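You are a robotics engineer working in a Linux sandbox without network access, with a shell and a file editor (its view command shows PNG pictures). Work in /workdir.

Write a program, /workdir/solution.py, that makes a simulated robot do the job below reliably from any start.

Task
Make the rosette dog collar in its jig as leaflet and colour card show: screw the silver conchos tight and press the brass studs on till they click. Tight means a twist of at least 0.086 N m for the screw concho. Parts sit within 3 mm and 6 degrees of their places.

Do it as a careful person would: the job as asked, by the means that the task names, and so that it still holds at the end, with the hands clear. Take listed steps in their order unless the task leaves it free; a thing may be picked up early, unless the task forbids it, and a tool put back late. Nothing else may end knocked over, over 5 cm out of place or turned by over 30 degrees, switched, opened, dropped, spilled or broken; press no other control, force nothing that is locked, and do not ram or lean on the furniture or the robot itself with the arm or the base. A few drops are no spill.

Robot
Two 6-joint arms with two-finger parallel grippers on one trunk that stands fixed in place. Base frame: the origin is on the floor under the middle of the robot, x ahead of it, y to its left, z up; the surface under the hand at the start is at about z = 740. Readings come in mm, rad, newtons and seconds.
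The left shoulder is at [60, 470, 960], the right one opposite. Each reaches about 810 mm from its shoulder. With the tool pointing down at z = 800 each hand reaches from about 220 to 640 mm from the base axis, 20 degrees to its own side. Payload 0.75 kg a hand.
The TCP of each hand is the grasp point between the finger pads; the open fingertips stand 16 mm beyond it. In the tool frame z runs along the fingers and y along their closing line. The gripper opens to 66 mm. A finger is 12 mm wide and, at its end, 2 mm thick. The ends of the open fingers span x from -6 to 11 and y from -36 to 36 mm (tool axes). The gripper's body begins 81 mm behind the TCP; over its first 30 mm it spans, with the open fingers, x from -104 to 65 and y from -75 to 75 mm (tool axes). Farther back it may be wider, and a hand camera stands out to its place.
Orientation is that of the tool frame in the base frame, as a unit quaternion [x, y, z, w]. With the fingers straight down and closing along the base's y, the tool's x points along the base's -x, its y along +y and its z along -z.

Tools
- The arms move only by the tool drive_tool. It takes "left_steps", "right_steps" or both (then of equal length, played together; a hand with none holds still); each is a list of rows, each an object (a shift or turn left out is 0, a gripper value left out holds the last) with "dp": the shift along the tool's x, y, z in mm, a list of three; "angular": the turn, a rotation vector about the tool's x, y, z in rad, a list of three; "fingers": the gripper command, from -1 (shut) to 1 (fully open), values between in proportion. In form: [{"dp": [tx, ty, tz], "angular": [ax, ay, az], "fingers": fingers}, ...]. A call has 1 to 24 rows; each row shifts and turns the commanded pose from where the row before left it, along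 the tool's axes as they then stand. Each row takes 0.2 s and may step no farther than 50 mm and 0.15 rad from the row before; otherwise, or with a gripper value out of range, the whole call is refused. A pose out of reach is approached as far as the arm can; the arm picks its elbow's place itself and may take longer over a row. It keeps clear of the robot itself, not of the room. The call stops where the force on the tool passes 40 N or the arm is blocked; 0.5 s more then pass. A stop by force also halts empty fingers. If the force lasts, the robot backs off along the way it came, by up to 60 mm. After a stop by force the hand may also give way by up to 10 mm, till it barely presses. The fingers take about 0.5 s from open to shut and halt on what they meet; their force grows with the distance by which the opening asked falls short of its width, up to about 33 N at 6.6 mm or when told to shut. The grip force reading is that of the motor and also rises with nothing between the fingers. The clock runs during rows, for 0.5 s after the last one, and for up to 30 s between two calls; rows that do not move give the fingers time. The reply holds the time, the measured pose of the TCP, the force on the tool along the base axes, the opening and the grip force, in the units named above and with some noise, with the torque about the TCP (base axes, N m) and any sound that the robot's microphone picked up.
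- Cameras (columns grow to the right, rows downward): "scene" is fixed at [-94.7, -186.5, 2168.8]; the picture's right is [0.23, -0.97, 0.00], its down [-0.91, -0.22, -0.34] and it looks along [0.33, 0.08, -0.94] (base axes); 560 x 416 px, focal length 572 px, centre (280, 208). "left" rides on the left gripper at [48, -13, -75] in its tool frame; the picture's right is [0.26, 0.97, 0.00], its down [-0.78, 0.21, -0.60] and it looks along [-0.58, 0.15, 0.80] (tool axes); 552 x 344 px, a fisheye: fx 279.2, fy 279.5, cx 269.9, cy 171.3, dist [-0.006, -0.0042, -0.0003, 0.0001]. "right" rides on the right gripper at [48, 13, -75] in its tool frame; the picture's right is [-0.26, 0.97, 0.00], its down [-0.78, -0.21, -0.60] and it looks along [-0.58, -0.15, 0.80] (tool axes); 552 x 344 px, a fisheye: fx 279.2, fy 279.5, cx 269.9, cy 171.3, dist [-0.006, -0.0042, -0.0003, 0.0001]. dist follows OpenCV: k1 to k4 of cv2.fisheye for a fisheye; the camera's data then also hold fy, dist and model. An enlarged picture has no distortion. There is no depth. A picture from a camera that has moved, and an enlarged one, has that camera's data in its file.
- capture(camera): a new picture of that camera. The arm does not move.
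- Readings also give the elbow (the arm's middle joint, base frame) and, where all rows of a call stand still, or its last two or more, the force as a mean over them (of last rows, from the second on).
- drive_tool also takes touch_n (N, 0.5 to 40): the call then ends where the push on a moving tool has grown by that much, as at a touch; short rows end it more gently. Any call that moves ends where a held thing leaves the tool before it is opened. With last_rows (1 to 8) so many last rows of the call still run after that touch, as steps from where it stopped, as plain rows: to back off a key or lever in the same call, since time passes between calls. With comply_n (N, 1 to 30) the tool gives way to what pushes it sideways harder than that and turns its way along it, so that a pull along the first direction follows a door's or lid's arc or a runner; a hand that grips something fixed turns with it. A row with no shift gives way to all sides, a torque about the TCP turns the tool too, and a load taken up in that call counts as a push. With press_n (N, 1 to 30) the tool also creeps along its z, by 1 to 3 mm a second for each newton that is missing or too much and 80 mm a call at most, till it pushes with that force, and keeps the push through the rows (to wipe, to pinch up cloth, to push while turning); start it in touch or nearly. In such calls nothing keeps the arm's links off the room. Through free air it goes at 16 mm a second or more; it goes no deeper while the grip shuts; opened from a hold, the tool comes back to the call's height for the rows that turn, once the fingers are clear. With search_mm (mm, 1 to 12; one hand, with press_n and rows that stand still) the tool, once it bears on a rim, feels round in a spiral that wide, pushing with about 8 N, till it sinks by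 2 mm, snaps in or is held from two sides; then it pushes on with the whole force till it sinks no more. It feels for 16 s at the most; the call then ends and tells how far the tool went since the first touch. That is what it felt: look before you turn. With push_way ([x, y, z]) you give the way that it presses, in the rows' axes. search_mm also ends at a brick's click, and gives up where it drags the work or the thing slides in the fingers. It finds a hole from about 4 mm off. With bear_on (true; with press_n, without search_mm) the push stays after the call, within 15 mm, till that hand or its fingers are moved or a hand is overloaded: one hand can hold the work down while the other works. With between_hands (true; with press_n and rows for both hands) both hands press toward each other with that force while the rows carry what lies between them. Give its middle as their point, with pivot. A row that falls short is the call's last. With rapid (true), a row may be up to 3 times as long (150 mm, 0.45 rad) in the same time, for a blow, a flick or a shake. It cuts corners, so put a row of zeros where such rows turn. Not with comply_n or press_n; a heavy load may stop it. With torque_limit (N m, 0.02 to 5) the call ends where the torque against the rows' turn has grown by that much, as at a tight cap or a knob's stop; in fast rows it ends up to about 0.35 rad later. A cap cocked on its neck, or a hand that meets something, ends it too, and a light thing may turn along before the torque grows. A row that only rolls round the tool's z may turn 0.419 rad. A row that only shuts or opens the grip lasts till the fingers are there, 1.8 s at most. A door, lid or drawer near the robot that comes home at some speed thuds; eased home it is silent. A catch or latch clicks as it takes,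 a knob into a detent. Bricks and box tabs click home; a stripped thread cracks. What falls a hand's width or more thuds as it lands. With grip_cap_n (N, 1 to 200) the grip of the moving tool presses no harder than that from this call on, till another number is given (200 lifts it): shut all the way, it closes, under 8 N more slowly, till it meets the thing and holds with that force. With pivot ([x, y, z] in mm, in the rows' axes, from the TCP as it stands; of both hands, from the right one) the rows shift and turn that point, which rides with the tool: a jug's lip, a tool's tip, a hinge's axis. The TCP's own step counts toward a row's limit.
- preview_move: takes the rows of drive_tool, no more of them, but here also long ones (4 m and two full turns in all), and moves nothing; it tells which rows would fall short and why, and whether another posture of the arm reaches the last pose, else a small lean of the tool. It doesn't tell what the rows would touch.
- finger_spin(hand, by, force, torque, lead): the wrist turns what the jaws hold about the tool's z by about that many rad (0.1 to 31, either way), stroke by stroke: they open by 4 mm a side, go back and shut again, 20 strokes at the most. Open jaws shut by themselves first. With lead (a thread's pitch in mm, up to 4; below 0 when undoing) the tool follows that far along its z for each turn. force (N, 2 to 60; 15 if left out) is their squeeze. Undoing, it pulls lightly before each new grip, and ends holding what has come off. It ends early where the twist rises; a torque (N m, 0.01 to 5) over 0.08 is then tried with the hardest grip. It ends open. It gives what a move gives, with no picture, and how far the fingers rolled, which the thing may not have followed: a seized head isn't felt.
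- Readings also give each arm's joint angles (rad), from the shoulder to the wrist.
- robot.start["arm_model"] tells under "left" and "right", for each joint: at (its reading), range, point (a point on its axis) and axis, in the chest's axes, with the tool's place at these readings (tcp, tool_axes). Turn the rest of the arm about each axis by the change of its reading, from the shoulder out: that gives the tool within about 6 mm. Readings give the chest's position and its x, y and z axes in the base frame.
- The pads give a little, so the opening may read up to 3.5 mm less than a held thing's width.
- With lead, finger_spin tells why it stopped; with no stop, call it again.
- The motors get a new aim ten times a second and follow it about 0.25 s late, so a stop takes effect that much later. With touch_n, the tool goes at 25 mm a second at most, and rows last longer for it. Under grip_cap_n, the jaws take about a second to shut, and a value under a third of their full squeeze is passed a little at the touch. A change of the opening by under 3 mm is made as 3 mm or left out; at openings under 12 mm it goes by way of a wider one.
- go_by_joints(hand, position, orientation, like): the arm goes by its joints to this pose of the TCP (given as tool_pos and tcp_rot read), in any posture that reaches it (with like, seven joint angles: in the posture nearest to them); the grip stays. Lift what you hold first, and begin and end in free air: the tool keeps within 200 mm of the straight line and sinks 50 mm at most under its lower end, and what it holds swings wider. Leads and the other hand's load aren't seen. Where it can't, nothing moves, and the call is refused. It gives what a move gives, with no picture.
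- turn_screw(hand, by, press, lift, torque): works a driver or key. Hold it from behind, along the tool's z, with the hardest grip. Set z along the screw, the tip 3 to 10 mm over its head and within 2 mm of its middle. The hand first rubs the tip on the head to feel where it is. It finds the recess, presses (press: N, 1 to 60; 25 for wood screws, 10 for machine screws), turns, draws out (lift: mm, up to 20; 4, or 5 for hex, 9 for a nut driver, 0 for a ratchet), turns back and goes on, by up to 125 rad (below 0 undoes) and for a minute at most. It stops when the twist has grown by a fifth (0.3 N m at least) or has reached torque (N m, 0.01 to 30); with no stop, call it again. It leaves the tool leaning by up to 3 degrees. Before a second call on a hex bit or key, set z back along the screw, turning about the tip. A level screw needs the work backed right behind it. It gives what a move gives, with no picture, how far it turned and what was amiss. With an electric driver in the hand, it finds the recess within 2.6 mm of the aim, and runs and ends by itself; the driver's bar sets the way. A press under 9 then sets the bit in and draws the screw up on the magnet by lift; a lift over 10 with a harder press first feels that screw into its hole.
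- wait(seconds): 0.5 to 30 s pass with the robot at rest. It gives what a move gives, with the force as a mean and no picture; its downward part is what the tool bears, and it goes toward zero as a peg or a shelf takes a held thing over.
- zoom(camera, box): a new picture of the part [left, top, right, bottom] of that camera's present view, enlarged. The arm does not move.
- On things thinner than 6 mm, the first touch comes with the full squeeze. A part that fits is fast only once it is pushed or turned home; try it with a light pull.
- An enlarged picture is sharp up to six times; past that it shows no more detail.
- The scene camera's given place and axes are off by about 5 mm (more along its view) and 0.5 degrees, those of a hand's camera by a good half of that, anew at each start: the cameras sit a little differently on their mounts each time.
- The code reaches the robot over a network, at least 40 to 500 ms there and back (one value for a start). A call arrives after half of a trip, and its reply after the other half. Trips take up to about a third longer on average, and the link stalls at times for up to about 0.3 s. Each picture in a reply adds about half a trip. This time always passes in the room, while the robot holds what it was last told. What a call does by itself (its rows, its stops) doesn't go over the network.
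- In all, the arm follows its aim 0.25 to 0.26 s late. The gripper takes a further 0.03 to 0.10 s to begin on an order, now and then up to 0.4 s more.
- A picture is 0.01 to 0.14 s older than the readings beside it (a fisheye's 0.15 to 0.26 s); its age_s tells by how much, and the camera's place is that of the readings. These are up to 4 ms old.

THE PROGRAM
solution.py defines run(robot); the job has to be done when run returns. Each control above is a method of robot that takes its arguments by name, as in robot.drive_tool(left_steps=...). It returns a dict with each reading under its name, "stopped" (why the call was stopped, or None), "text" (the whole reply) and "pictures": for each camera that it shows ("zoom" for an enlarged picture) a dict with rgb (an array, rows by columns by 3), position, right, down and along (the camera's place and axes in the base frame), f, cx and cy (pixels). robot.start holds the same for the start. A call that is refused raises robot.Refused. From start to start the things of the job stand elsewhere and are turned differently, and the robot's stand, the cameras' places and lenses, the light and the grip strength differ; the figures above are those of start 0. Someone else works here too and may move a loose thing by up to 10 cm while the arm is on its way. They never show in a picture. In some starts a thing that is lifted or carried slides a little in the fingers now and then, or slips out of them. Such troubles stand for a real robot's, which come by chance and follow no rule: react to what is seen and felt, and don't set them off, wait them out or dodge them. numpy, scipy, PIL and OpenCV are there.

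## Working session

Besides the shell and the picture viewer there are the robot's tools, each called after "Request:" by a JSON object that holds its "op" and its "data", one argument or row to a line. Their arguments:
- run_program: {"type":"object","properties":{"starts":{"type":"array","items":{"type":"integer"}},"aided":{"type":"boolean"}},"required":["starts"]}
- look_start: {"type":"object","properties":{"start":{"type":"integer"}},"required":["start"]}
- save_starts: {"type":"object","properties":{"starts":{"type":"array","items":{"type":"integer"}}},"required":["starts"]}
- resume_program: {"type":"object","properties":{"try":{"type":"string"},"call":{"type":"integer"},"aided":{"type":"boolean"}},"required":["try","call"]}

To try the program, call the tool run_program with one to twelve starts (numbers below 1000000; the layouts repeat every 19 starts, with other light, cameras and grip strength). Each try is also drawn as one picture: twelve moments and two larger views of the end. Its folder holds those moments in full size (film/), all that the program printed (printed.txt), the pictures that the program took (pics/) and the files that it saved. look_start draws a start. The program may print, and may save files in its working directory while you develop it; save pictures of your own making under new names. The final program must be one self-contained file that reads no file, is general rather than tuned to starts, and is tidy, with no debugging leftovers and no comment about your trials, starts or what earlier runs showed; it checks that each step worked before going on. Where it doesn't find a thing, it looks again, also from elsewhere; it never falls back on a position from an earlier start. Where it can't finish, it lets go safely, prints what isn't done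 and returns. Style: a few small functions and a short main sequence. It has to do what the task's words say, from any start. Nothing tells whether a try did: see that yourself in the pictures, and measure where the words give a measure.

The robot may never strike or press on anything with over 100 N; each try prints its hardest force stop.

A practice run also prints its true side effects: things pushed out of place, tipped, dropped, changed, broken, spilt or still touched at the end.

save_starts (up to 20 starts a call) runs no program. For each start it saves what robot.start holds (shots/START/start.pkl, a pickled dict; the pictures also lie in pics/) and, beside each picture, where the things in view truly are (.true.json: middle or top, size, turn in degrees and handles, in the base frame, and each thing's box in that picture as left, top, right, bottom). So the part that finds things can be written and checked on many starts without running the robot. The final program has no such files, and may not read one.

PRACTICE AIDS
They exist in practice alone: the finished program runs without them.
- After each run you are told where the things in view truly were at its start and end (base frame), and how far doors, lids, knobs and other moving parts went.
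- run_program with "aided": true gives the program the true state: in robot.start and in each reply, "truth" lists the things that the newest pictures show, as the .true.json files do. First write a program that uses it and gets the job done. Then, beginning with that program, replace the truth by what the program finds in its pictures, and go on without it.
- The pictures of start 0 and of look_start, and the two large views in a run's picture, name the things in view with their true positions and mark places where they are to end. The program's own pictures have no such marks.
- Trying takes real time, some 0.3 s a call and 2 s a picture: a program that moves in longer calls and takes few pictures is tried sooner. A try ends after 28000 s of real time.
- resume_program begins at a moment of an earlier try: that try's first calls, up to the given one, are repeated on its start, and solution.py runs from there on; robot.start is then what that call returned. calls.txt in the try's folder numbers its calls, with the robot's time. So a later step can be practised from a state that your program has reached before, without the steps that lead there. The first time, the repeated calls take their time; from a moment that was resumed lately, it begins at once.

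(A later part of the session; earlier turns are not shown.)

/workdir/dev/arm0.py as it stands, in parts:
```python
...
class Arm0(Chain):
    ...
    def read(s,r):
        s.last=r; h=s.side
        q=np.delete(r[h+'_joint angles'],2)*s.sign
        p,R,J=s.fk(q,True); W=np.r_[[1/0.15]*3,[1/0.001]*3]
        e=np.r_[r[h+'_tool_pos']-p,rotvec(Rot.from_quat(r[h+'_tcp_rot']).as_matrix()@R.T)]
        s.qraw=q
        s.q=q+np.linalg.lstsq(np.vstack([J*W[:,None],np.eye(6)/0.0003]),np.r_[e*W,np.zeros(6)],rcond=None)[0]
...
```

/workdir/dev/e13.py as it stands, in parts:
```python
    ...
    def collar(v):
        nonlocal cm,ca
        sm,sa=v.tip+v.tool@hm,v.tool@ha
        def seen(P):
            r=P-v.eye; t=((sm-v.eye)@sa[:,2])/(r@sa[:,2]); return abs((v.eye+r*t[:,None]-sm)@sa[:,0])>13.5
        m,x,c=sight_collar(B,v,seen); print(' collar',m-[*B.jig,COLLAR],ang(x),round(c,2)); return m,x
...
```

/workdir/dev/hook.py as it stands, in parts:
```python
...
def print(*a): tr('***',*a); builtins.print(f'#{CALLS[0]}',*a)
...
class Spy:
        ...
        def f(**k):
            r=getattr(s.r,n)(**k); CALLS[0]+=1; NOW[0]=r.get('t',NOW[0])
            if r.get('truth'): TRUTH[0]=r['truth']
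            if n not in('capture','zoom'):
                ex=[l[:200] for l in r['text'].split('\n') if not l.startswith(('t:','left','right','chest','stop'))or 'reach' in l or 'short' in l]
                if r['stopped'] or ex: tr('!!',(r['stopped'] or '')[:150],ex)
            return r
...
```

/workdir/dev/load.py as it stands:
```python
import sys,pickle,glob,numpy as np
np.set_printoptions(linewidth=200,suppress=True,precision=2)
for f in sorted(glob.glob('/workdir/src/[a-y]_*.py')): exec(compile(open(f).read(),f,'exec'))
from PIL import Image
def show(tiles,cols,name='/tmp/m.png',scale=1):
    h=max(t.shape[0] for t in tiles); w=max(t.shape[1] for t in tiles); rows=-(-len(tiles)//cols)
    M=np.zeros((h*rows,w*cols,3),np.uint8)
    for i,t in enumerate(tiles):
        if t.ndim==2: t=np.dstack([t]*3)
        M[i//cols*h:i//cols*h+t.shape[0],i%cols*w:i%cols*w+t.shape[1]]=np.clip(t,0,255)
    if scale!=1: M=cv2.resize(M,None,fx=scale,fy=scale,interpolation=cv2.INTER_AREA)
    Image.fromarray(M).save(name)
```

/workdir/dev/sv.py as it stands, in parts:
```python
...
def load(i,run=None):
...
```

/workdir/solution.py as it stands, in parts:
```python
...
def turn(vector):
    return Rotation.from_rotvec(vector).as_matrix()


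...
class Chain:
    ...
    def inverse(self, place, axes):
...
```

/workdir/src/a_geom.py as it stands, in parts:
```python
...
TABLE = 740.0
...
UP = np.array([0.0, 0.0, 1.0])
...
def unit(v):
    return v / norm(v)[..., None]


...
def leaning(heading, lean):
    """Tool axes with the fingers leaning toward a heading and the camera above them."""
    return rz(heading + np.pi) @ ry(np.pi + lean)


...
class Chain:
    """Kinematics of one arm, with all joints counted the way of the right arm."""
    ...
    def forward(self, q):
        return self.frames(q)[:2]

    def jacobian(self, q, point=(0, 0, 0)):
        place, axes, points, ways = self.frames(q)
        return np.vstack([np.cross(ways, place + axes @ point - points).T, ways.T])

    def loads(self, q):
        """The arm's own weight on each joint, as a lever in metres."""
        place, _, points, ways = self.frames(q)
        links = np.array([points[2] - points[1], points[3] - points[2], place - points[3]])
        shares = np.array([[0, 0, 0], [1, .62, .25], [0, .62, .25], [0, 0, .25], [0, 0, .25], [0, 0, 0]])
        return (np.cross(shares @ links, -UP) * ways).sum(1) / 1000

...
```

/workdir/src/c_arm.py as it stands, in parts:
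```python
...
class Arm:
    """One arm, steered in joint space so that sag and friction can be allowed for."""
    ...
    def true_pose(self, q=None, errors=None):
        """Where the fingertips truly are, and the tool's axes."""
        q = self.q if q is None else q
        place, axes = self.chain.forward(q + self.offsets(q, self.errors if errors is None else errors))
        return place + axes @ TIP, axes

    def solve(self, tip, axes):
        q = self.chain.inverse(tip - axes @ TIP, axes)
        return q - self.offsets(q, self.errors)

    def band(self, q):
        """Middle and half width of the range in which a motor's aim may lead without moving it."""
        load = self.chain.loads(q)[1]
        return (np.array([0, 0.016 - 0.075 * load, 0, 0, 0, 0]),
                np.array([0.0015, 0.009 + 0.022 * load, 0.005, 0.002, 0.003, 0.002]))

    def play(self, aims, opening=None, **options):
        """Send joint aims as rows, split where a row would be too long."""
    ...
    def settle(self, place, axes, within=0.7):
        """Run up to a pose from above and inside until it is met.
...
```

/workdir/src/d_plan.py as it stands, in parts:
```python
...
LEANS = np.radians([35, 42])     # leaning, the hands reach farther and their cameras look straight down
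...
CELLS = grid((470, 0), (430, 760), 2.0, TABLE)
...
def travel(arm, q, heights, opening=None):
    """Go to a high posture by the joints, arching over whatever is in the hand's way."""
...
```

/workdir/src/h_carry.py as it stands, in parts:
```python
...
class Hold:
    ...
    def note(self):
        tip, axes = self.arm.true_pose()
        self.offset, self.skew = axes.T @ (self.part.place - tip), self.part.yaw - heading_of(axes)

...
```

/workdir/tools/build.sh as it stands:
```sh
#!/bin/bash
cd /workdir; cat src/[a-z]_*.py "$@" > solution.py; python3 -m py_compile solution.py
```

View /tmp/m.png

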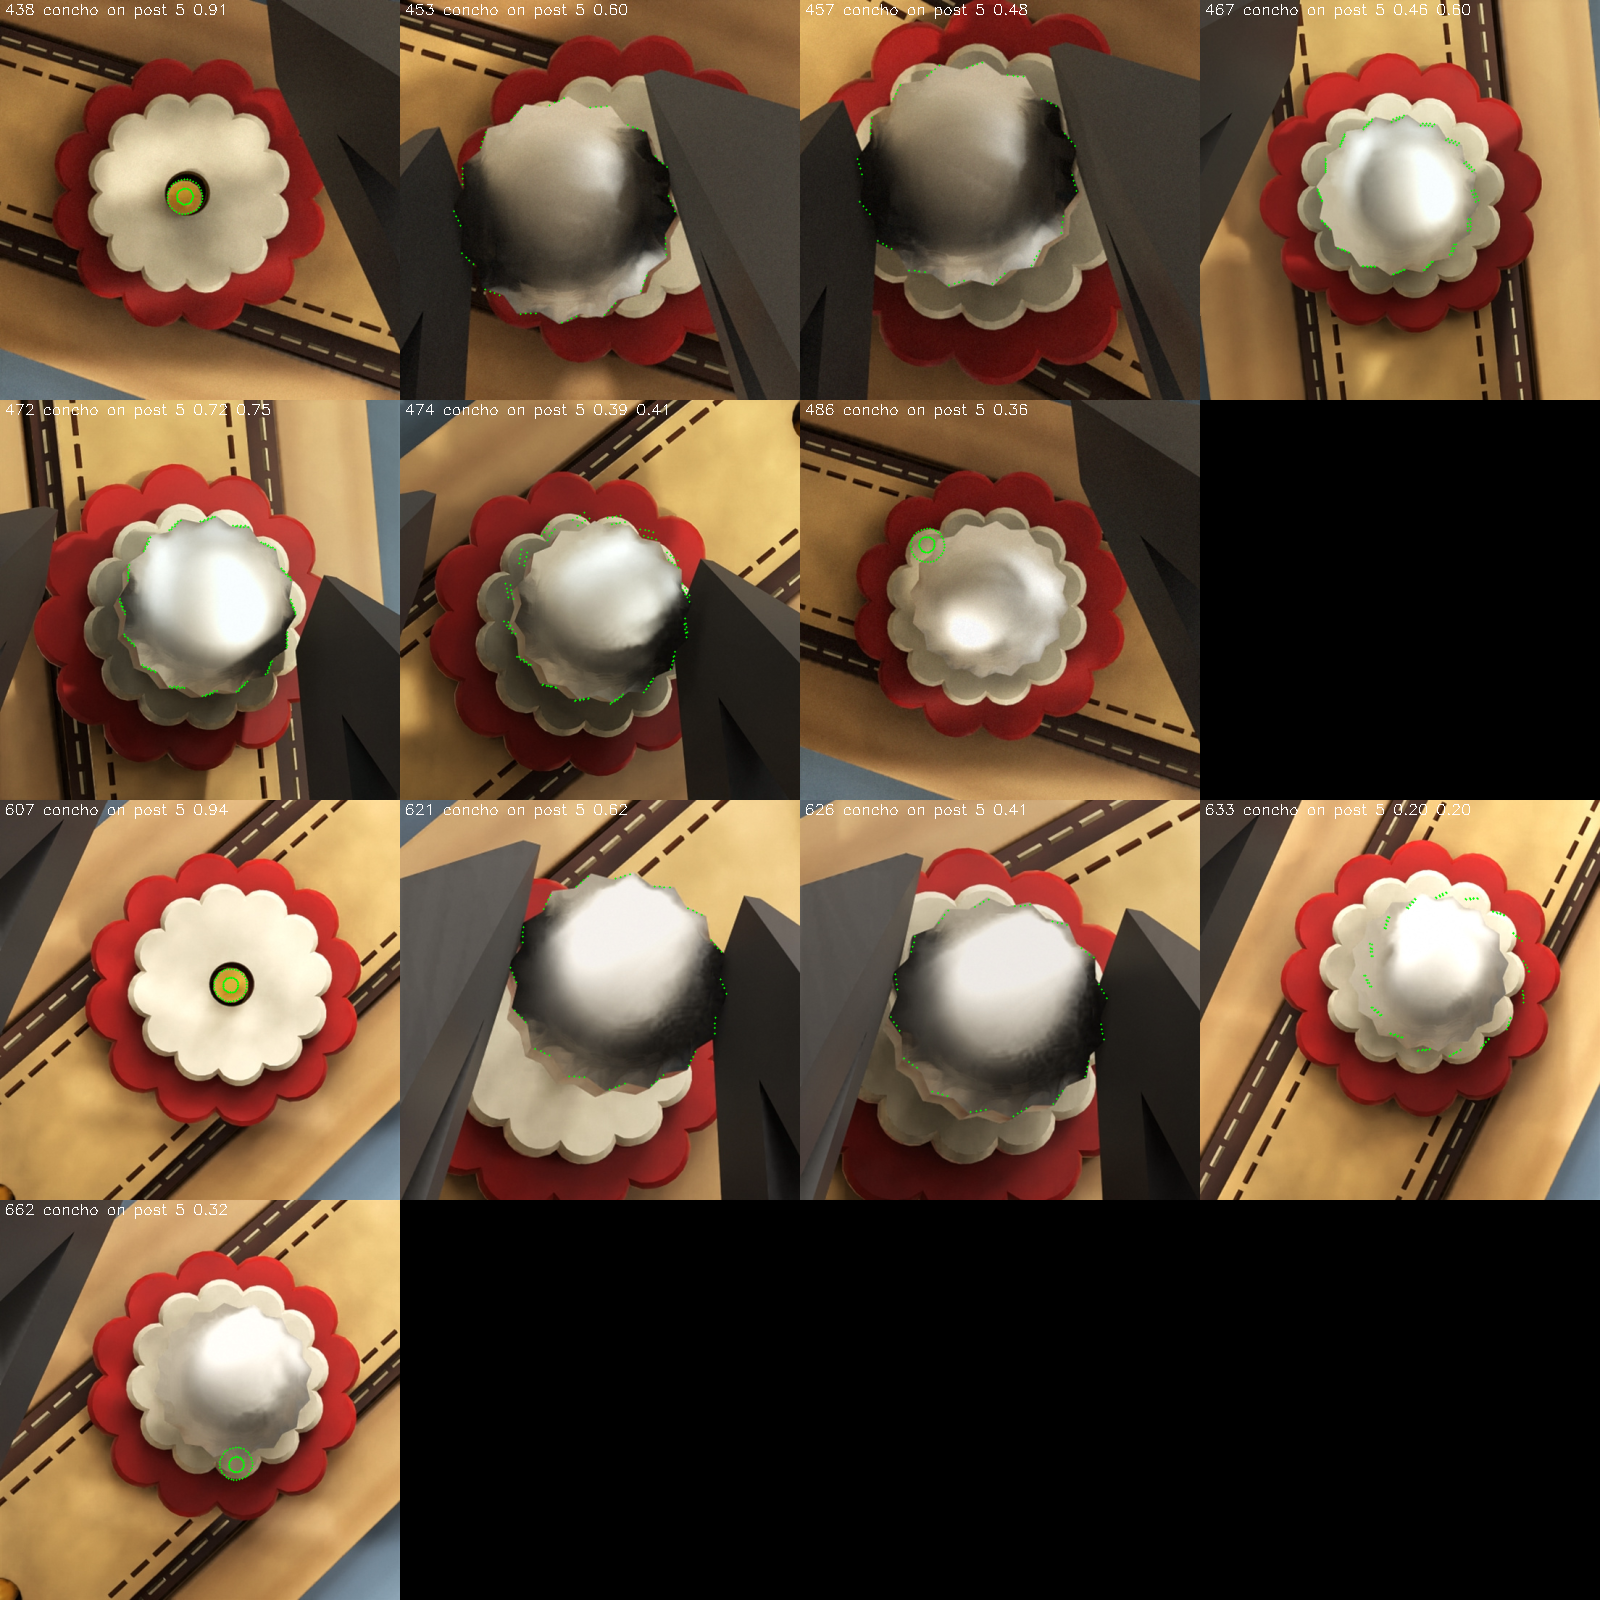

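```bash
cd /workdir
cat > dev/e24.py <<'E'
def main(robot):
    a=Arm(robot,'left'); H=np.full(CELLS.shape[:2],TABLE)
    tip=np.array([575,15,815.]); ax=leaning(np.radians(-30),LEANS[0]); travel(a,a.solve(tip,ax),H)
    try: a.settle(tip,ax)
    except Trouble: pass
    D={}
    def rec(name,f,n=16):
        R=[]
        for k in range(n): f(); R.append(np.r_[a.q*1000,a.true_pose()[0],a.reply['t']])
        R=np.array(R); D[name]=R; builtins.print(name,'dt %.1f'%np.diff(R[:,-1]).mean(),'sd',R[:,:-1].std(0).round(1),'q2',(R[:,2]-R[:,2].mean()).round().astype(int))
    q=a.solve(tip,ax); mid,half=a.band(q); b=a.bias.copy()
    rec('wait',lambda:a.note(robot.wait(seconds=0.7)),8)
    rec('still',lambda:a.play([a.aim]))
    inward=unit((a.chain.shoulder-tip)*[1,1,0])
    def runup(dz,dr,n,tail):
        run=q-a.solve(tip+dz*UP+dr*inward,ax); run=np.copysign(np.maximum(abs(run),[0.0025,0.009,0.012,0.005,0.005,0.005]),run)
        lead=np.sign(run)*half
        a.play([q-run+mid+b-lead]*2+[q-run*(1-s)+mid+b+lead for s in np.linspace(0,1,n+1)[1:]]+[q+mid+b+lead]*tail)
    rec('run',lambda:runup(5,2.5,2,1)); rec('run tail',lambda:runup(5,2.5,2,6)); rec('long',lambda:runup(12,8,5,1)); rec('long0',lambda:runup(12,8,3,0))
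    rec('still2',lambda:a.play([a.aim]))
    pickle.dump(D,open('D.pkl','wb'))
E
tools/build.sh dev/hook.py dev/e24.py
```

```text
(no output)
```

Request:
{"op": "run_program", "data": {
  "starts": [21,8],
  "aided": true
}}

```text
start 21: the program ran to its end; ended at 192 s after 110 calls; force stops 0; side effects: none; picture: runs/038_start21/film.png
truly, at the start (base frame, mm): face strap middle [507.0, 35.0, 756.0], turned -87.0 degrees; large leather rosette middle [489.0, 305.0, 760.0], turned -92.0 degrees; large leather rosette middle [488.0, 247.0, 760.0], turned -92.0 degrees; large leather rosette middle [491.0, 363.0, 760.0], turned -92.0 degrees; small leather rosette middle [428.0, 249.0, 760.0], turned -92.0 degrees; small leather rosette middle [431.0, 365.0, 760.0], turned -92.0 degrees; small leather rosette middle [429.0, 307.0, 760.0], turned -92.0 degrees; screw concho middle [412.0, -36.0, 745.0], turned -126.0 degrees; screw concho middle [428.0, -282.0, 745.0], turned 111.0 degrees; screw concho middle [596.0, -427.0, 745.0], turned 110.0 degrees; brass stud middle [430.0, 45.0, 746.0], turned 66.0 degrees; brass stud middle [610.0, 303.0, 746.0], turned -113.0 degrees; brass stud middle [451.0, 177.0, 746.0], turned 142.0 degrees; brass stud middle [529.0, -201.0, 746.0], turned 125.0 degrees; brass stud middle [606.0, -277.0, 746.0], turned 8.0 degrees; brass stud middle [494.0, -177.0, 746.0], turned 156.0 degrees
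truly, at the end (base frame, mm): face strap middle [507.0, 35.0, 756.0], turned -87.0 degrees; large leather rosette middle [489.0, 305.0, 760.0], turned -92.0 degrees; large leather rosette middle [488.0, 247.0, 760.0], turned -92.0 degrees; large leather rosette middle [491.0, 363.0, 760.0], turned -92.0 degrees; small leather rosette middle [428.0, 249.0, 760.0], turned -92.0 degrees; small leather rosette middle [431.0, 365.0, 760.0], turned -92.0 degrees; small leather rosette middle [429.0, 307.0, 760.0], turned -92.0 degrees; screw concho middle [412.0, -36.0, 745.0], turned -126.0 degrees; screw concho middle [428.0, -282.0, 745.0], turned 111.0 degrees; screw concho middle [596.0, -427.0, 745.0], turned 110.0 degrees; brass stud middle [430.0, 45.0, 746.0], turned 66.0 degrees; brass stud middle [610.0, 303.0, 746.0], turned -113.0 degrees; brass stud middle [451.0, 177.0, 746.0], turned 142.0 degrees; brass stud middle [529.0, -201.0, 746.0], turned 125.0 degrees; brass stud middle [606.0, -277.0, 746.0], turned 8.0 degrees; brass stud middle [494.0, -177.0, 746.0], turned 156.0 degrees
wait dt 1.4 sd [0.2 0.9 1.1 0.1 0.4 0.2 0.2 0.1 0.2] q2 [ 2  1  0  0  0  0 -1 -2]
still dt 0.9 sd [0.4 1.3 0.9 0.6 0.3 0.5 0.1 0.2 0.6] q2 [ 2  1  1  1  1  1  0  0  0 -1 -1 -1 -1 -1 -1 -1]
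run dt 1.7 sd [1.2 4.5 8.7 4.3 5.3 4.5 0.8 0.9 0.8] q2 [ 19  -6   8   5  10  -8   3 -18 -12   0   5  -1   2  -1  -4  -3]
run tail dt 2.7 sd [1.3 3.7 7.3 3.9 3.9 3.7 0.8 0.8 0.9] q2 [  4  10  12 -12   5 -13   6  -2  -9  -5   5   1  -4  -3   7  -1]
long dt 2.3 sd [0.9 4.5 8.4 4.4 5.4 3.5 0.9 0.7 0.8] q2 [  7 -14 -16   7   5  -3   4  10   7   6  -6   2   1   0 -17   7]
long0 dt 1.7 sd [1.4 4.  8.3 4.3 5.8 5.  1.1 0.6 0.5] q2 [  5  -8 -20 -15  -3   4   4   4  11  -6  -4   3   4   9   6   5]
still2 dt 0.9 sd [0.5 1.1 1.6 0.4 0.5 0.2 0.3 0.1 0.2] q2 [ 3  3  2  1  1  1  0  0  0  0  0 -2 -2 -2 -2 -2]
#110 t 191 cpu 1

start 8: the program ran to its end; ended at 174 s after 108 calls; force stops 0; side effects: none; picture: runs/038_start8/film.png
truly, at the start (base frame, mm): face strap middle [518.0, -7.0, 756.0], turned -89.0 degrees; large leather rosette middle [498.0, 324.0, 760.0], turned -86.0 degrees; large leather rosette middle [503.0, 266.0, 760.0], turned -86.0 degrees; large leather rosette middle [494.0, 382.0, 760.0], turned -86.0 degrees; small leather rosette middle [443.0, 262.0, 760.0], turned -86.0 degrees; small leather rosette middle [434.0, 377.0, 760.0], turned -86.0 degrees; small leather rosette middle [438.0, 319.0, 760.0], turned -86.0 degrees; screw concho middle [532.0, -299.0, 745.0], turned -35.0 degrees; screw concho middle [452.0, -113.0, 745.0], turned 28.0 degrees; screw concho middle [412.0, -196.0, 745.0], turned 39.0 degrees; brass stud middle [385.0, -58.0, 746.0], turned 134.0 degrees; brass stud middle [440.0, 92.0, 746.0], turned 132.0 degrees; brass stud middle [670.0, -139.0, 746.0], turned 78.0 degrees; brass stud middle [479.0, -274.0, 746.0], turned 138.0 degrees; brass stud middle [412.0, 137.0, 746.0], turned -52.0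 degrees; brass stud middle [468.0, 55.0, 746.0], turned -8.0 degrees
truly, at the end (base frame, mm): face strap middle [518.0, -7.0, 756.0], turned -89.0 degrees; large leather rosette middle [498.0, 324.0, 760.0], turned -86.0 degrees; large leather rosette middle [503.0, 266.0, 760.0], turned -86.0 degrees; large leather rosette middle [494.0, 382.0, 760.0], turned -86.0 degrees; small leather rosette middle [443.0, 262.0, 760.0], turned -86.0 degrees; small leather rosette middle [434.0, 377.0, 760.0], turned -86.0 degrees; small leather rosette middle [438.0, 319.0, 760.0], turned -86.0 degrees; screw concho middle [532.0, -299.0, 745.0], turned -35.0 degrees; screw concho middle [452.0, -113.0, 745.0], turned 28.0 degrees; screw concho middle [412.0, -196.0, 745.0], turned 39.0 degrees; brass stud middle [385.0, -58.0, 746.0], turned 134.0 degrees; brass stud middle [440.0, 92.0, 746.0], turned 132.0 degrees; brass stud middle [670.0, -139.0, 746.0], turned 78.0 degrees; brass stud middle [479.0, -274.0, 746.0], turned 138.0 degrees; brass stud middle [412.0, 137.0, 746.0], turned -52.0 degrees; brass stud middle [468.0, 55.0, 746.0], turned -8.0 degrees
wait dt 1.2 sd [0.3 1.  1.7 0.1 0.5 0.2 0.3 0.2 0.2] q2 [ 3  2  1 -1 -1 -1 -2 -2]
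still dt 0.8 sd [0.1 0.8 0.6 0.2 0.4 0.  0.1 0.1 0.3] q2 [ 1  1  1  1  1  1  0  0  0  0  0  0 -1 -1  0  0]
run dt 1.6 sd [1.2 3.2 7.4 4.9 5.2 5.4 0.7 0.7 0.5] q2 [-10  -3 -12   4 -12   5   5  -2  -4  -5   3  12   5  -4   7  11]
run tail dt 2.6 sd [1.  2.4 4.7 5.2 3.5 4.4 0.3 0.3 0.4] q2 [-4 11 -3  3 -8  1 -1 -5  9  2 -1  1  2 -3 -1 -3]
long dt 2.2 sd [0.7 1.5 3.5 3.7 3.6 3.4 0.3 0.5 0.7] q2 [-5  0 -3 -5  3  3 -4 -4  3  4 -1 -2  3  5  5 -2]
long0 dt 1.6 sd [0.7 2.2 5.1 3.6 3.8 3.7 0.4 0.6 0.4] q2 [  6  11   5   4  -3  -3   3   1   2  -3  -2  -5  -2   2 -10  -5]
still2 dt 0.8 sd [0.3 1.4 2.8 0.3 0.6 0.7 0.4 0.2 0.1] q2 [ 6  5  3  2  1  1  0 -1 -1 -1 -3 -3 -3 -3 -3 -3]
#108 t 174 cpu 1
```

```bash
cd /workdir; cat > /tmp/a.py <<'E'
exec(open('/workdir/dev/load.py').read())
st=pickle.load(open('shots/2/start.pkl','rb')); C=Chain(st,'left')
for r in ('038_start21','038_start8'):
    D=pickle.load(open(f'runs/{r}/D.pkl','rb'))
    X=[]
    for k in ('run','run tail','long','long0'):
        q=D[k][:,:6]/1000; m=q.mean(0); J=C.jacobian(m); R=C.forward(m)[1]
        d=(q-m)@J.T; X.append(np.c_[d[:,:3]@R,d[:,3:]@R*1000])
        print(k,'mean q',(m-D['run'][:,:6].mean(0)/1000)*1000)
    X=np.vstack(X); print('sd tool frame',X.std(0)); print(np.corrcoef(X.T)); print('lag1',[round(np.corrcoef(X[1:,i],X[:-1,i])[0,1],2) for i in range(6)], 'kurt',((X/X.std(0))**4).mean(0))
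E
python3 /tmp/a.py
```

```text
run mean q [-0.  0.  0.  0. -0.  0.]
run tail mean q [ 0.73  0.04 -1.95 -0.68  2.14  4.  ]
long mean q [ 0.21 -2.07  2.2  -0.56 -3.87  6.67]
long0 mean q [  0.56 -10.15  15.11  -2.71 -10.84   7.21]
sd tool frame [0.9  0.73 0.76 2.35 2.06 1.74]
[[ 1.   -0.1   0.09  0.08  0.26 -0.17]
 [-0.1   1.   -0.13 -0.44 -0.01  0.1 ]
 [ 0.09 -0.13  1.    0.4   0.13 -0.04]
 [ 0.08 -0.44  0.4   1.    0.12  0.02]
 [ 0.26 -0.01  0.13  0.12  1.   -0.12]
 [-0.17  0.1  -0.04  0.02 -0.12  1.  ]]
lag1 [np.float64(0.25), np.float64(0.28), np.float64(-0.08), np.float64(-0.11), np.float64(0.06), np.float64(0.18)] kurt [2.65 3.5  2.82 3.51 3.53 2.94]
run mean q [-0. -0.  0.  0.  0.  0.]
run tail mean q [ 0.43 -0.11  0.9  -2.15  2.16  0.58]
long mean q [ -0.09  -5.67  17.91   0.36 -13.47  -5.01]
long0 mean q [ -0.66  -5.66  19.62  -1.62 -16.74  -4.93]
sd tool frame [0.61 0.43 0.38 2.37 1.73 1.75]
[[ 1.    0.15 -0.13  0.01  0.18  0.16]
 [ 0.15  1.    0.35 -0.26  0.14  0.02]
 [-0.13  0.35  1.   -0.12  0.07 -0.11]
 [ 0.01 -0.26 -0.12  1.    0.09  0.05]
 [ 0.18  0.14  0.07  0.09  1.    0.28]
 [ 0.16  0.02 -0.11  0.05  0.28  1.  ]]
lag1 [np.float64(0.17), np.float64(0.31), np.float64(0.17), np.float64(-0.25), np.float64(0.13), np.float64(-0.37)] kurt [3.1  2.63 2.51 2.59 2.8  2.56]
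```

```bash
cd /workdir; cat > dev/e24.py <<'E'
def main(robot):
    a=Arm(robot,'left'); H=np.full(CELLS.shape[:2],TABLE)
    tip=np.array([520,15,850.]); ax=leaning(np.radians(-30),LEANS[0]); travel(a,a.solve(tip,ax),H)
    D={}
    def rec(name,step,rows,n=20):
        R=[]
        a.play([a.aim+np.sign(step)*[.008,0,0,0,0,0]])
        for k in range(n): a.play([a.aim+step*np.array([1,0,0,0,0,0])*(i+1)/rows for i in range(rows)]); R.append((a.aim-a.q)*1000)
        R=np.array(R); D[name]=R; builtins.print(name,'sd',R.std(0).round(1),'sd diff',np.diff(R,axis=0).std(0).round(1),(R[:,0]-R[:,0].mean()).round(1))
    rec('0.3mm x1',0.0005,1); rec('1mm x1',-0.0015,1); rec('3mm x1',0.0045,1); rec('3mm x3',-0.0045,3); rec('3mm x10',0.0045,10); rec('8mm x1',-0.012,1,12)
    # friction bands: slow triangle per joint
    for tip in ([575,15,815.],[450,100,815.]):
        travel(a,a.solve(np.array(tip),ax),H); out=[]
        for j in range(6):
            e=np.eye(6)[j]; base=a.aim.copy(); L=[]
            for s in (-1,1,-1,1,-1,1,-1):
                amp=(0.05 if j==1 else 0.035)
                a.play([a.aim+(base+e*s*amp-0.012*np.eye(6)[1]*(j!=1)-a.aim)*k/4 for k in (1,2,3,4,4)]); L.append((a.aim-a.q)[j]*1000)
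            a.play([base]); out.append((round(np.mean(L[1::2])/2-np.mean(L[2::2])/2,1),round(np.mean(L[1:]),1)))
        builtins.print(a.q.round(2),'half,mid',[tuple(map(float,o)) for o in out],'loads',a.chain.loads(a.q))
E
tools/build.sh dev/hook.py dev/e24.py
```

```text
(no output)
```

Request:
{"op": "run_program", "data": {
  "starts": [21,8,11],
  "aided": true
}}

```text
start 21: the program crashed; ended at 11 s after 2 calls; force stops 0; side effects: none; picture: runs/039_start21/film.png
truly, at the start (base frame, mm): face strap middle [507.0, 35.0, 756.0], turned -87.0 degrees; large leather rosette middle [489.0, 305.0, 760.0], turned -92.0 degrees; large leather rosette middle [488.0, 247.0, 760.0], turned -92.0 degrees; large leather rosette middle [491.0, 363.0, 760.0], turned -92.0 degrees; small leather rosette middle [428.0, 249.0, 760.0], turned -92.0 degrees; small leather rosette middle [431.0, 365.0, 760.0], turned -92.0 degrees; small leather rosette middle [429.0, 307.0, 760.0], turned -92.0 degrees; screw concho middle [412.0, -36.0, 745.0], turned -126.0 degrees; screw concho middle [428.0, -282.0, 745.0], turned 111.0 degrees; screw concho middle [596.0, -427.0, 745.0], turned 110.0 degrees; brass stud middle [430.0, 45.0, 746.0], turned 66.0 degrees; brass stud middle [610.0, 303.0, 746.0], turned -113.0 degrees; brass stud middle [451.0, 177.0, 746.0], turned 142.0 degrees; brass stud middle [529.0, -201.0, 746.0], turned 125.0 degrees; brass stud middle [606.0, -277.0, 746.0], turned 8.0 degrees; brass stud middle [494.0, -177.0, 746.0], turned 156.0 degrees
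truly, at the end (base frame, mm): face strap middle [507.0, 35.0, 756.0], turned -87.0 degrees; large leather rosette middle [489.0, 305.0, 760.0], turned -92.0 degrees; large leather rosette middle [488.0, 247.0, 760.0], turned -92.0 degrees; large leather rosette middle [491.0, 363.0, 760.0], turned -92.0 degrees; small leather rosette middle [428.0, 249.0, 760.0], turned -92.0 degrees; small leather rosette middle [431.0, 365.0, 760.0], turned -92.0 degrees; small leather rosette middle [429.0, 307.0, 760.0], turned -92.0 degrees; screw concho middle [412.0, -36.0, 745.0], turned -126.0 degrees; screw concho middle [428.0, -282.0, 745.0], turned 111.0 degrees; screw concho middle [596.0, -427.0, 745.0], turned 110.0 degrees; brass stud middle [430.0, 45.0, 746.0], turned 66.0 degrees; brass stud middle [610.0, 303.0, 746.0], turned -113.0 degrees; brass stud middle [451.0, 177.0, 746.0], turned 142.0 degrees; brass stud middle [529.0, -201.0, 746.0], turned 125.0 degrees; brass stud middle [606.0, -277.0, 746.0], turned 8.0 degrees; brass stud middle [494.0, -177.0, 746.0], turned 156.0 degrees
#2 t 11 cpu 0
Traceback (most recent call last):
  File "solution.py", line 1494, in run
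    try: globals().get('main',_run)(robot)
         ~~~~~~~~~~~~~~~~~~~~~~~~~~^^^^^^^
  File "solution.py", line 1505, in main
    rec('0.3mm x1',0.0005,1); rec('1mm x1',-0.0015,1); rec('3mm x1',0.0045,1); rec('3mm x3',-0.0045,3); rec('3mm x10',0.0045,10); rec('8mm x1',-0.012,1,12)
    ~~~^^^^^^^^^^^^^^^^^^^^^
  File "solution.py", line 1502, in rec
    a.play([a.aim+np.sign(step)*[.008,0,0,0,0,0]])
                  ~~~~~~~~~~~~~^~~~~~~~~~~~~~~~~
TypeError: can't multiply sequence by non-int of type 'numpy.float64'

start 8: the program crashed; ended at 11 s after 2 calls; force stops 0; side effects: none; picture: runs/039_start8/film.png
truly, at the start (base frame, mm): face strap middle [518.0, -7.0, 756.0], turned -89.0 degrees; large leather rosette middle [498.0, 324.0, 760.0], turned -86.0 degrees; large leather rosette middle [503.0, 266.0, 760.0], turned -86.0 degrees; large leather rosette middle [494.0, 382.0, 760.0], turned -86.0 degrees; small leather rosette middle [443.0, 262.0, 760.0], turned -86.0 degrees; small leather rosette middle [434.0, 377.0, 760.0], turned -86.0 degrees; small leather rosette middle [438.0, 319.0, 760.0], turned -86.0 degrees; screw concho middle [532.0, -299.0, 745.0], turned -35.0 degrees; screw concho middle [452.0, -113.0, 745.0], turned 28.0 degrees; screw concho middle [412.0, -196.0, 745.0], turned 39.0 degrees; brass stud middle [385.0, -58.0, 746.0], turned 134.0 degrees; brass stud middle [440.0, 92.0, 746.0], turned 132.0 degrees; brass stud middle [670.0, -139.0, 746.0], turned 78.0 degrees; brass stud middle [479.0, -274.0, 746.0], turned 138.0 degrees; brass stud middle [412.0, 137.0, 746.0], turned -52.0 degrees; brass stud middle [468.0, 55.0, 746.0], turned -8.0 degrees
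truly, at the end (base frame, mm): face strap middle [518.0, -7.0, 756.0], turned -89.0 degrees; large leather rosette middle [498.0, 324.0, 760.0], turned -86.0 degrees; large leather rosette middle [503.0, 266.0, 760.0], turned -86.0 degrees; large leather rosette middle [494.0, 382.0, 760.0], turned -86.0 degrees; small leather rosette middle [443.0, 262.0, 760.0], turned -86.0 degrees; small leather rosette middle [434.0, 377.0, 760.0], turned -86.0 degrees; small leather rosette middle [438.0, 319.0, 760.0], turned -86.0 degrees; screw concho middle [532.0, -299.0, 745.0], turned -35.0 degrees; screw concho middle [452.0, -113.0, 745.0], turned 28.0 degrees; screw concho middle [412.0, -196.0, 745.0], turned 39.0 degrees; brass stud middle [385.0, -58.0, 746.0], turned 134.0 degrees; brass stud middle [440.0, 92.0, 746.0], turned 132.0 degrees; brass stud middle [670.0, -139.0, 746.0], turned 78.0 degrees; brass stud middle [479.0, -274.0, 746.0], turned 138.0 degrees; brass stud middle [412.0, 137.0, 746.0], turned -52.0 degrees; brass stud middle [468.0, 55.0, 746.0], turned -8.0 degrees
#2 t 11 cpu 0
Traceback (most recent call last):
  File "solution.py", line 1494, in run
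    try: globals().get('main',_run)(robot)
         ~~~~~~~~~~~~~~~~~~~~~~~~~~^^^^^^^
  File "solution.py", line 1505, in main
    rec('0.3mm x1',0.0005,1); rec('1mm x1',-0.0015,1); rec('3mm x1',0.0045,1); rec('3mm x3',-0.0045,3); rec('3mm x10',0.0045,10); rec('8mm x1',-0.012,1,12)
    ~~~^^^^^^^^^^^^^^^^^^^^^
  File "solution.py", line 1502, in rec
    a.play([a.aim+np.sign(step)*[.008,0,0,0,0,0]])
                  ~~~~~~~~~~~~~^~~~~~~~~~~~~~~~~
TypeError: can't multiply sequence by non-int of type 'numpy.float64'

start 11: the program crashed; ended at 12 s after 3 calls; force stops 0; side effects: none; picture: runs/039_start11/film.png
truly, at the start (base frame, mm): face strap middle [407.0, 3.0, 756.0], turned -95.0 degrees; large leather rosette middle [379.0, 335.0, 760.0], turned -96.0 degrees; large leather rosette middle [373.0, 277.0, 760.0], turned -96.0 degrees; large leather rosette middle [385.0, 392.0, 760.0], turned -96.0 degrees; small leather rosette middle [314.0, 283.0, 760.0], turned -96.0 degrees; small leather rosette middle [325.0, 398.0, 760.0], turned -96.0 degrees; small leather rosette middle [319.0, 340.0, 760.0], turned -96.0 degrees; screw concho middle [423.0, -400.0, 745.0], turned -110.0 degrees; screw concho middle [343.0, -340.0, 745.0], turned 154.0 degrees; screw concho middle [341.0, -84.0, 745.0], turned -14.0 degrees; brass stud middle [384.0, 222.0, 746.0], turned -2.0 degrees; brass stud middle [440.0, -278.0, 746.0], turned 100.0 degrees; brass stud middle [330.0, 113.0, 746.0], turned -107.0 degrees; brass stud middle [303.0, -2.0, 746.0], turned 62.0 degrees; brass stud middle [415.0, -238.0, 746.0], turned -72.0 degrees; brass stud middle [291.0, 172.0, 746.0], turned 61.0 degrees
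truly, at the end (base frame, mm): face strap middle [407.0, 3.0, 756.0], turned -95.0 degrees; large leather rosette middle [379.0, 335.0, 760.0], turned -96.0 degrees; large leather rosette middle [373.0, 277.0, 760.0], turned -96.0 degrees; large leather rosette middle [385.0, 392.0, 760.0], turned -96.0 degrees; small leather rosette middle [314.0, 283.0, 760.0], turned -96.0 degrees; small leather rosette middle [325.0, 398.0, 760.0], turned -96.0 degrees; small leather rosette middle [319.0, 340.0, 760.0], turned -96.0 degrees; screw concho middle [423.0, -400.0, 745.0], turned -110.0 degrees; screw concho middle [343.0, -340.0, 745.0], turned 154.0 degrees; screw concho middle [341.0, -84.0, 745.0], turned -14.0 degrees; brass stud middle [384.0, 222.0, 746.0], turned -2.0 degrees; brass stud middle [440.0, -278.0, 746.0], turned 100.0 degrees; brass stud middle [330.0, 113.0, 746.0], turned -107.0 degrees; brass stud middle [303.0, -2.0, 746.0], turned 62.0 degrees; brass stud middle [415.0, -238.0, 746.0], turned -72.0 degrees; brass stud middle [291.0, 172.0, 746.0], turned 61.0 degrees
#3 t 12 cpu 0
Traceback (most recent call last):
  File "solution.py", line 1494, in run
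    try: globals().get('main',_run)(robot)
         ~~~~~~~~~~~~~~~~~~~~~~~~~~^^^^^^^
  File "solution.py", line 1505, in main
    rec('0.3mm x1',0.0005,1); rec('1mm x1',-0.0015,1); rec('3mm x1',0.0045,1); rec('3mm x3',-0.0045,3); rec('3mm x10',0.0045,10); rec('8mm x1',-0.012,1,12)
    ~~~^^^^^^^^^^^^^^^^^^^^^
  File "solution.py", line 1502, in rec
    a.play([a.aim+np.sign(step)*[.008,0,0,0,0,0]])
                  ~~~~~~~~~~~~~^~~~~~~~~~~~~~~~~
TypeError: can't multiply sequence by non-int of type 'numpy.float64'
```

```bash
cd /workdir; sed -i 's/np.sign(step)\*\[.008,0,0,0,0,0\]/np.sign(step)*np.array([.008,0,0,0,0,0])/' dev/e24.py; tools/build.sh dev/hook.py dev/e24.py
cat > dev/fake.py <<'E'
# smoke test of motion-only code: python3 dev/fake.py
import os,pickle,numpy as np
src=open('/workdir/solution.py').read(); os.makedirs('/tmp/fk',exist_ok=True); os.chdir('/tmp/fk'); exec(compile(src,'solution.py','exec'))
class Fake:
    class Refused(Exception): pass
    def __init__(s):
        s.start=pickle.load(open('/workdir/shots/2/start.pkl','rb')); s.r=dict(s.start,text='',stopped=None,t=0); s.start.setdefault('text','')
    def wait(s,**k): return dict(s.r)
    def drive_tool(s,**k):
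        for side in('left','right'):
            p=np.array(s.r[side+'_tool_pos']); R=Rotation.from_quat(s.r[side+'_tcp_rot']).as_matrix(); C=Chain(s.start,side)
            for row in k.get(side+'_steps',[]): p=p+R@row['dp']; R=R@turn(row['angular'])
            s.r[side+'_tool_pos']=p; s.r[side+'_tcp_rot']=Rotation.from_matrix(R).as_quat(); s.r[side+'_joint angles']=np.insert(C.inverse(p,R)*C.signs,2,0)
        return dict(s.r)
run(Fake())
E
python3 dev/fake.py 2>&1 | tail -4 | cut -c1-150
```

```text
8mm x1 sd [0.  0.  0.  0.1 0.  0. ] sd diff [0. 0. 0. 0. 0. 0.] [-0. -0. -0. -0. -0. -0.  0.  0.  0.  0.  0.  0.]
[-0.76  0.97  0.89  0.21  0.7   2.77] half,mid [(-0.0, 0.0), (-0.1, 0.8), (0.1, -1.1), (-0.0, -0.1), (0.0, 1.1), (-0.0, 0.2)] loads [ 0.    0.49  0.21
[-0.83  0.48  1.81  0.62  0.3   2.29] half,mid [(-0.0, 0.0), (-0.0, 0.4), (0.0, -0.6), (-0.1, -1.7), (0.0, 0.9), (0.0, 1.8)] loads [ 0.    0.36  0.17 
#218 t 0 cpu 1
```

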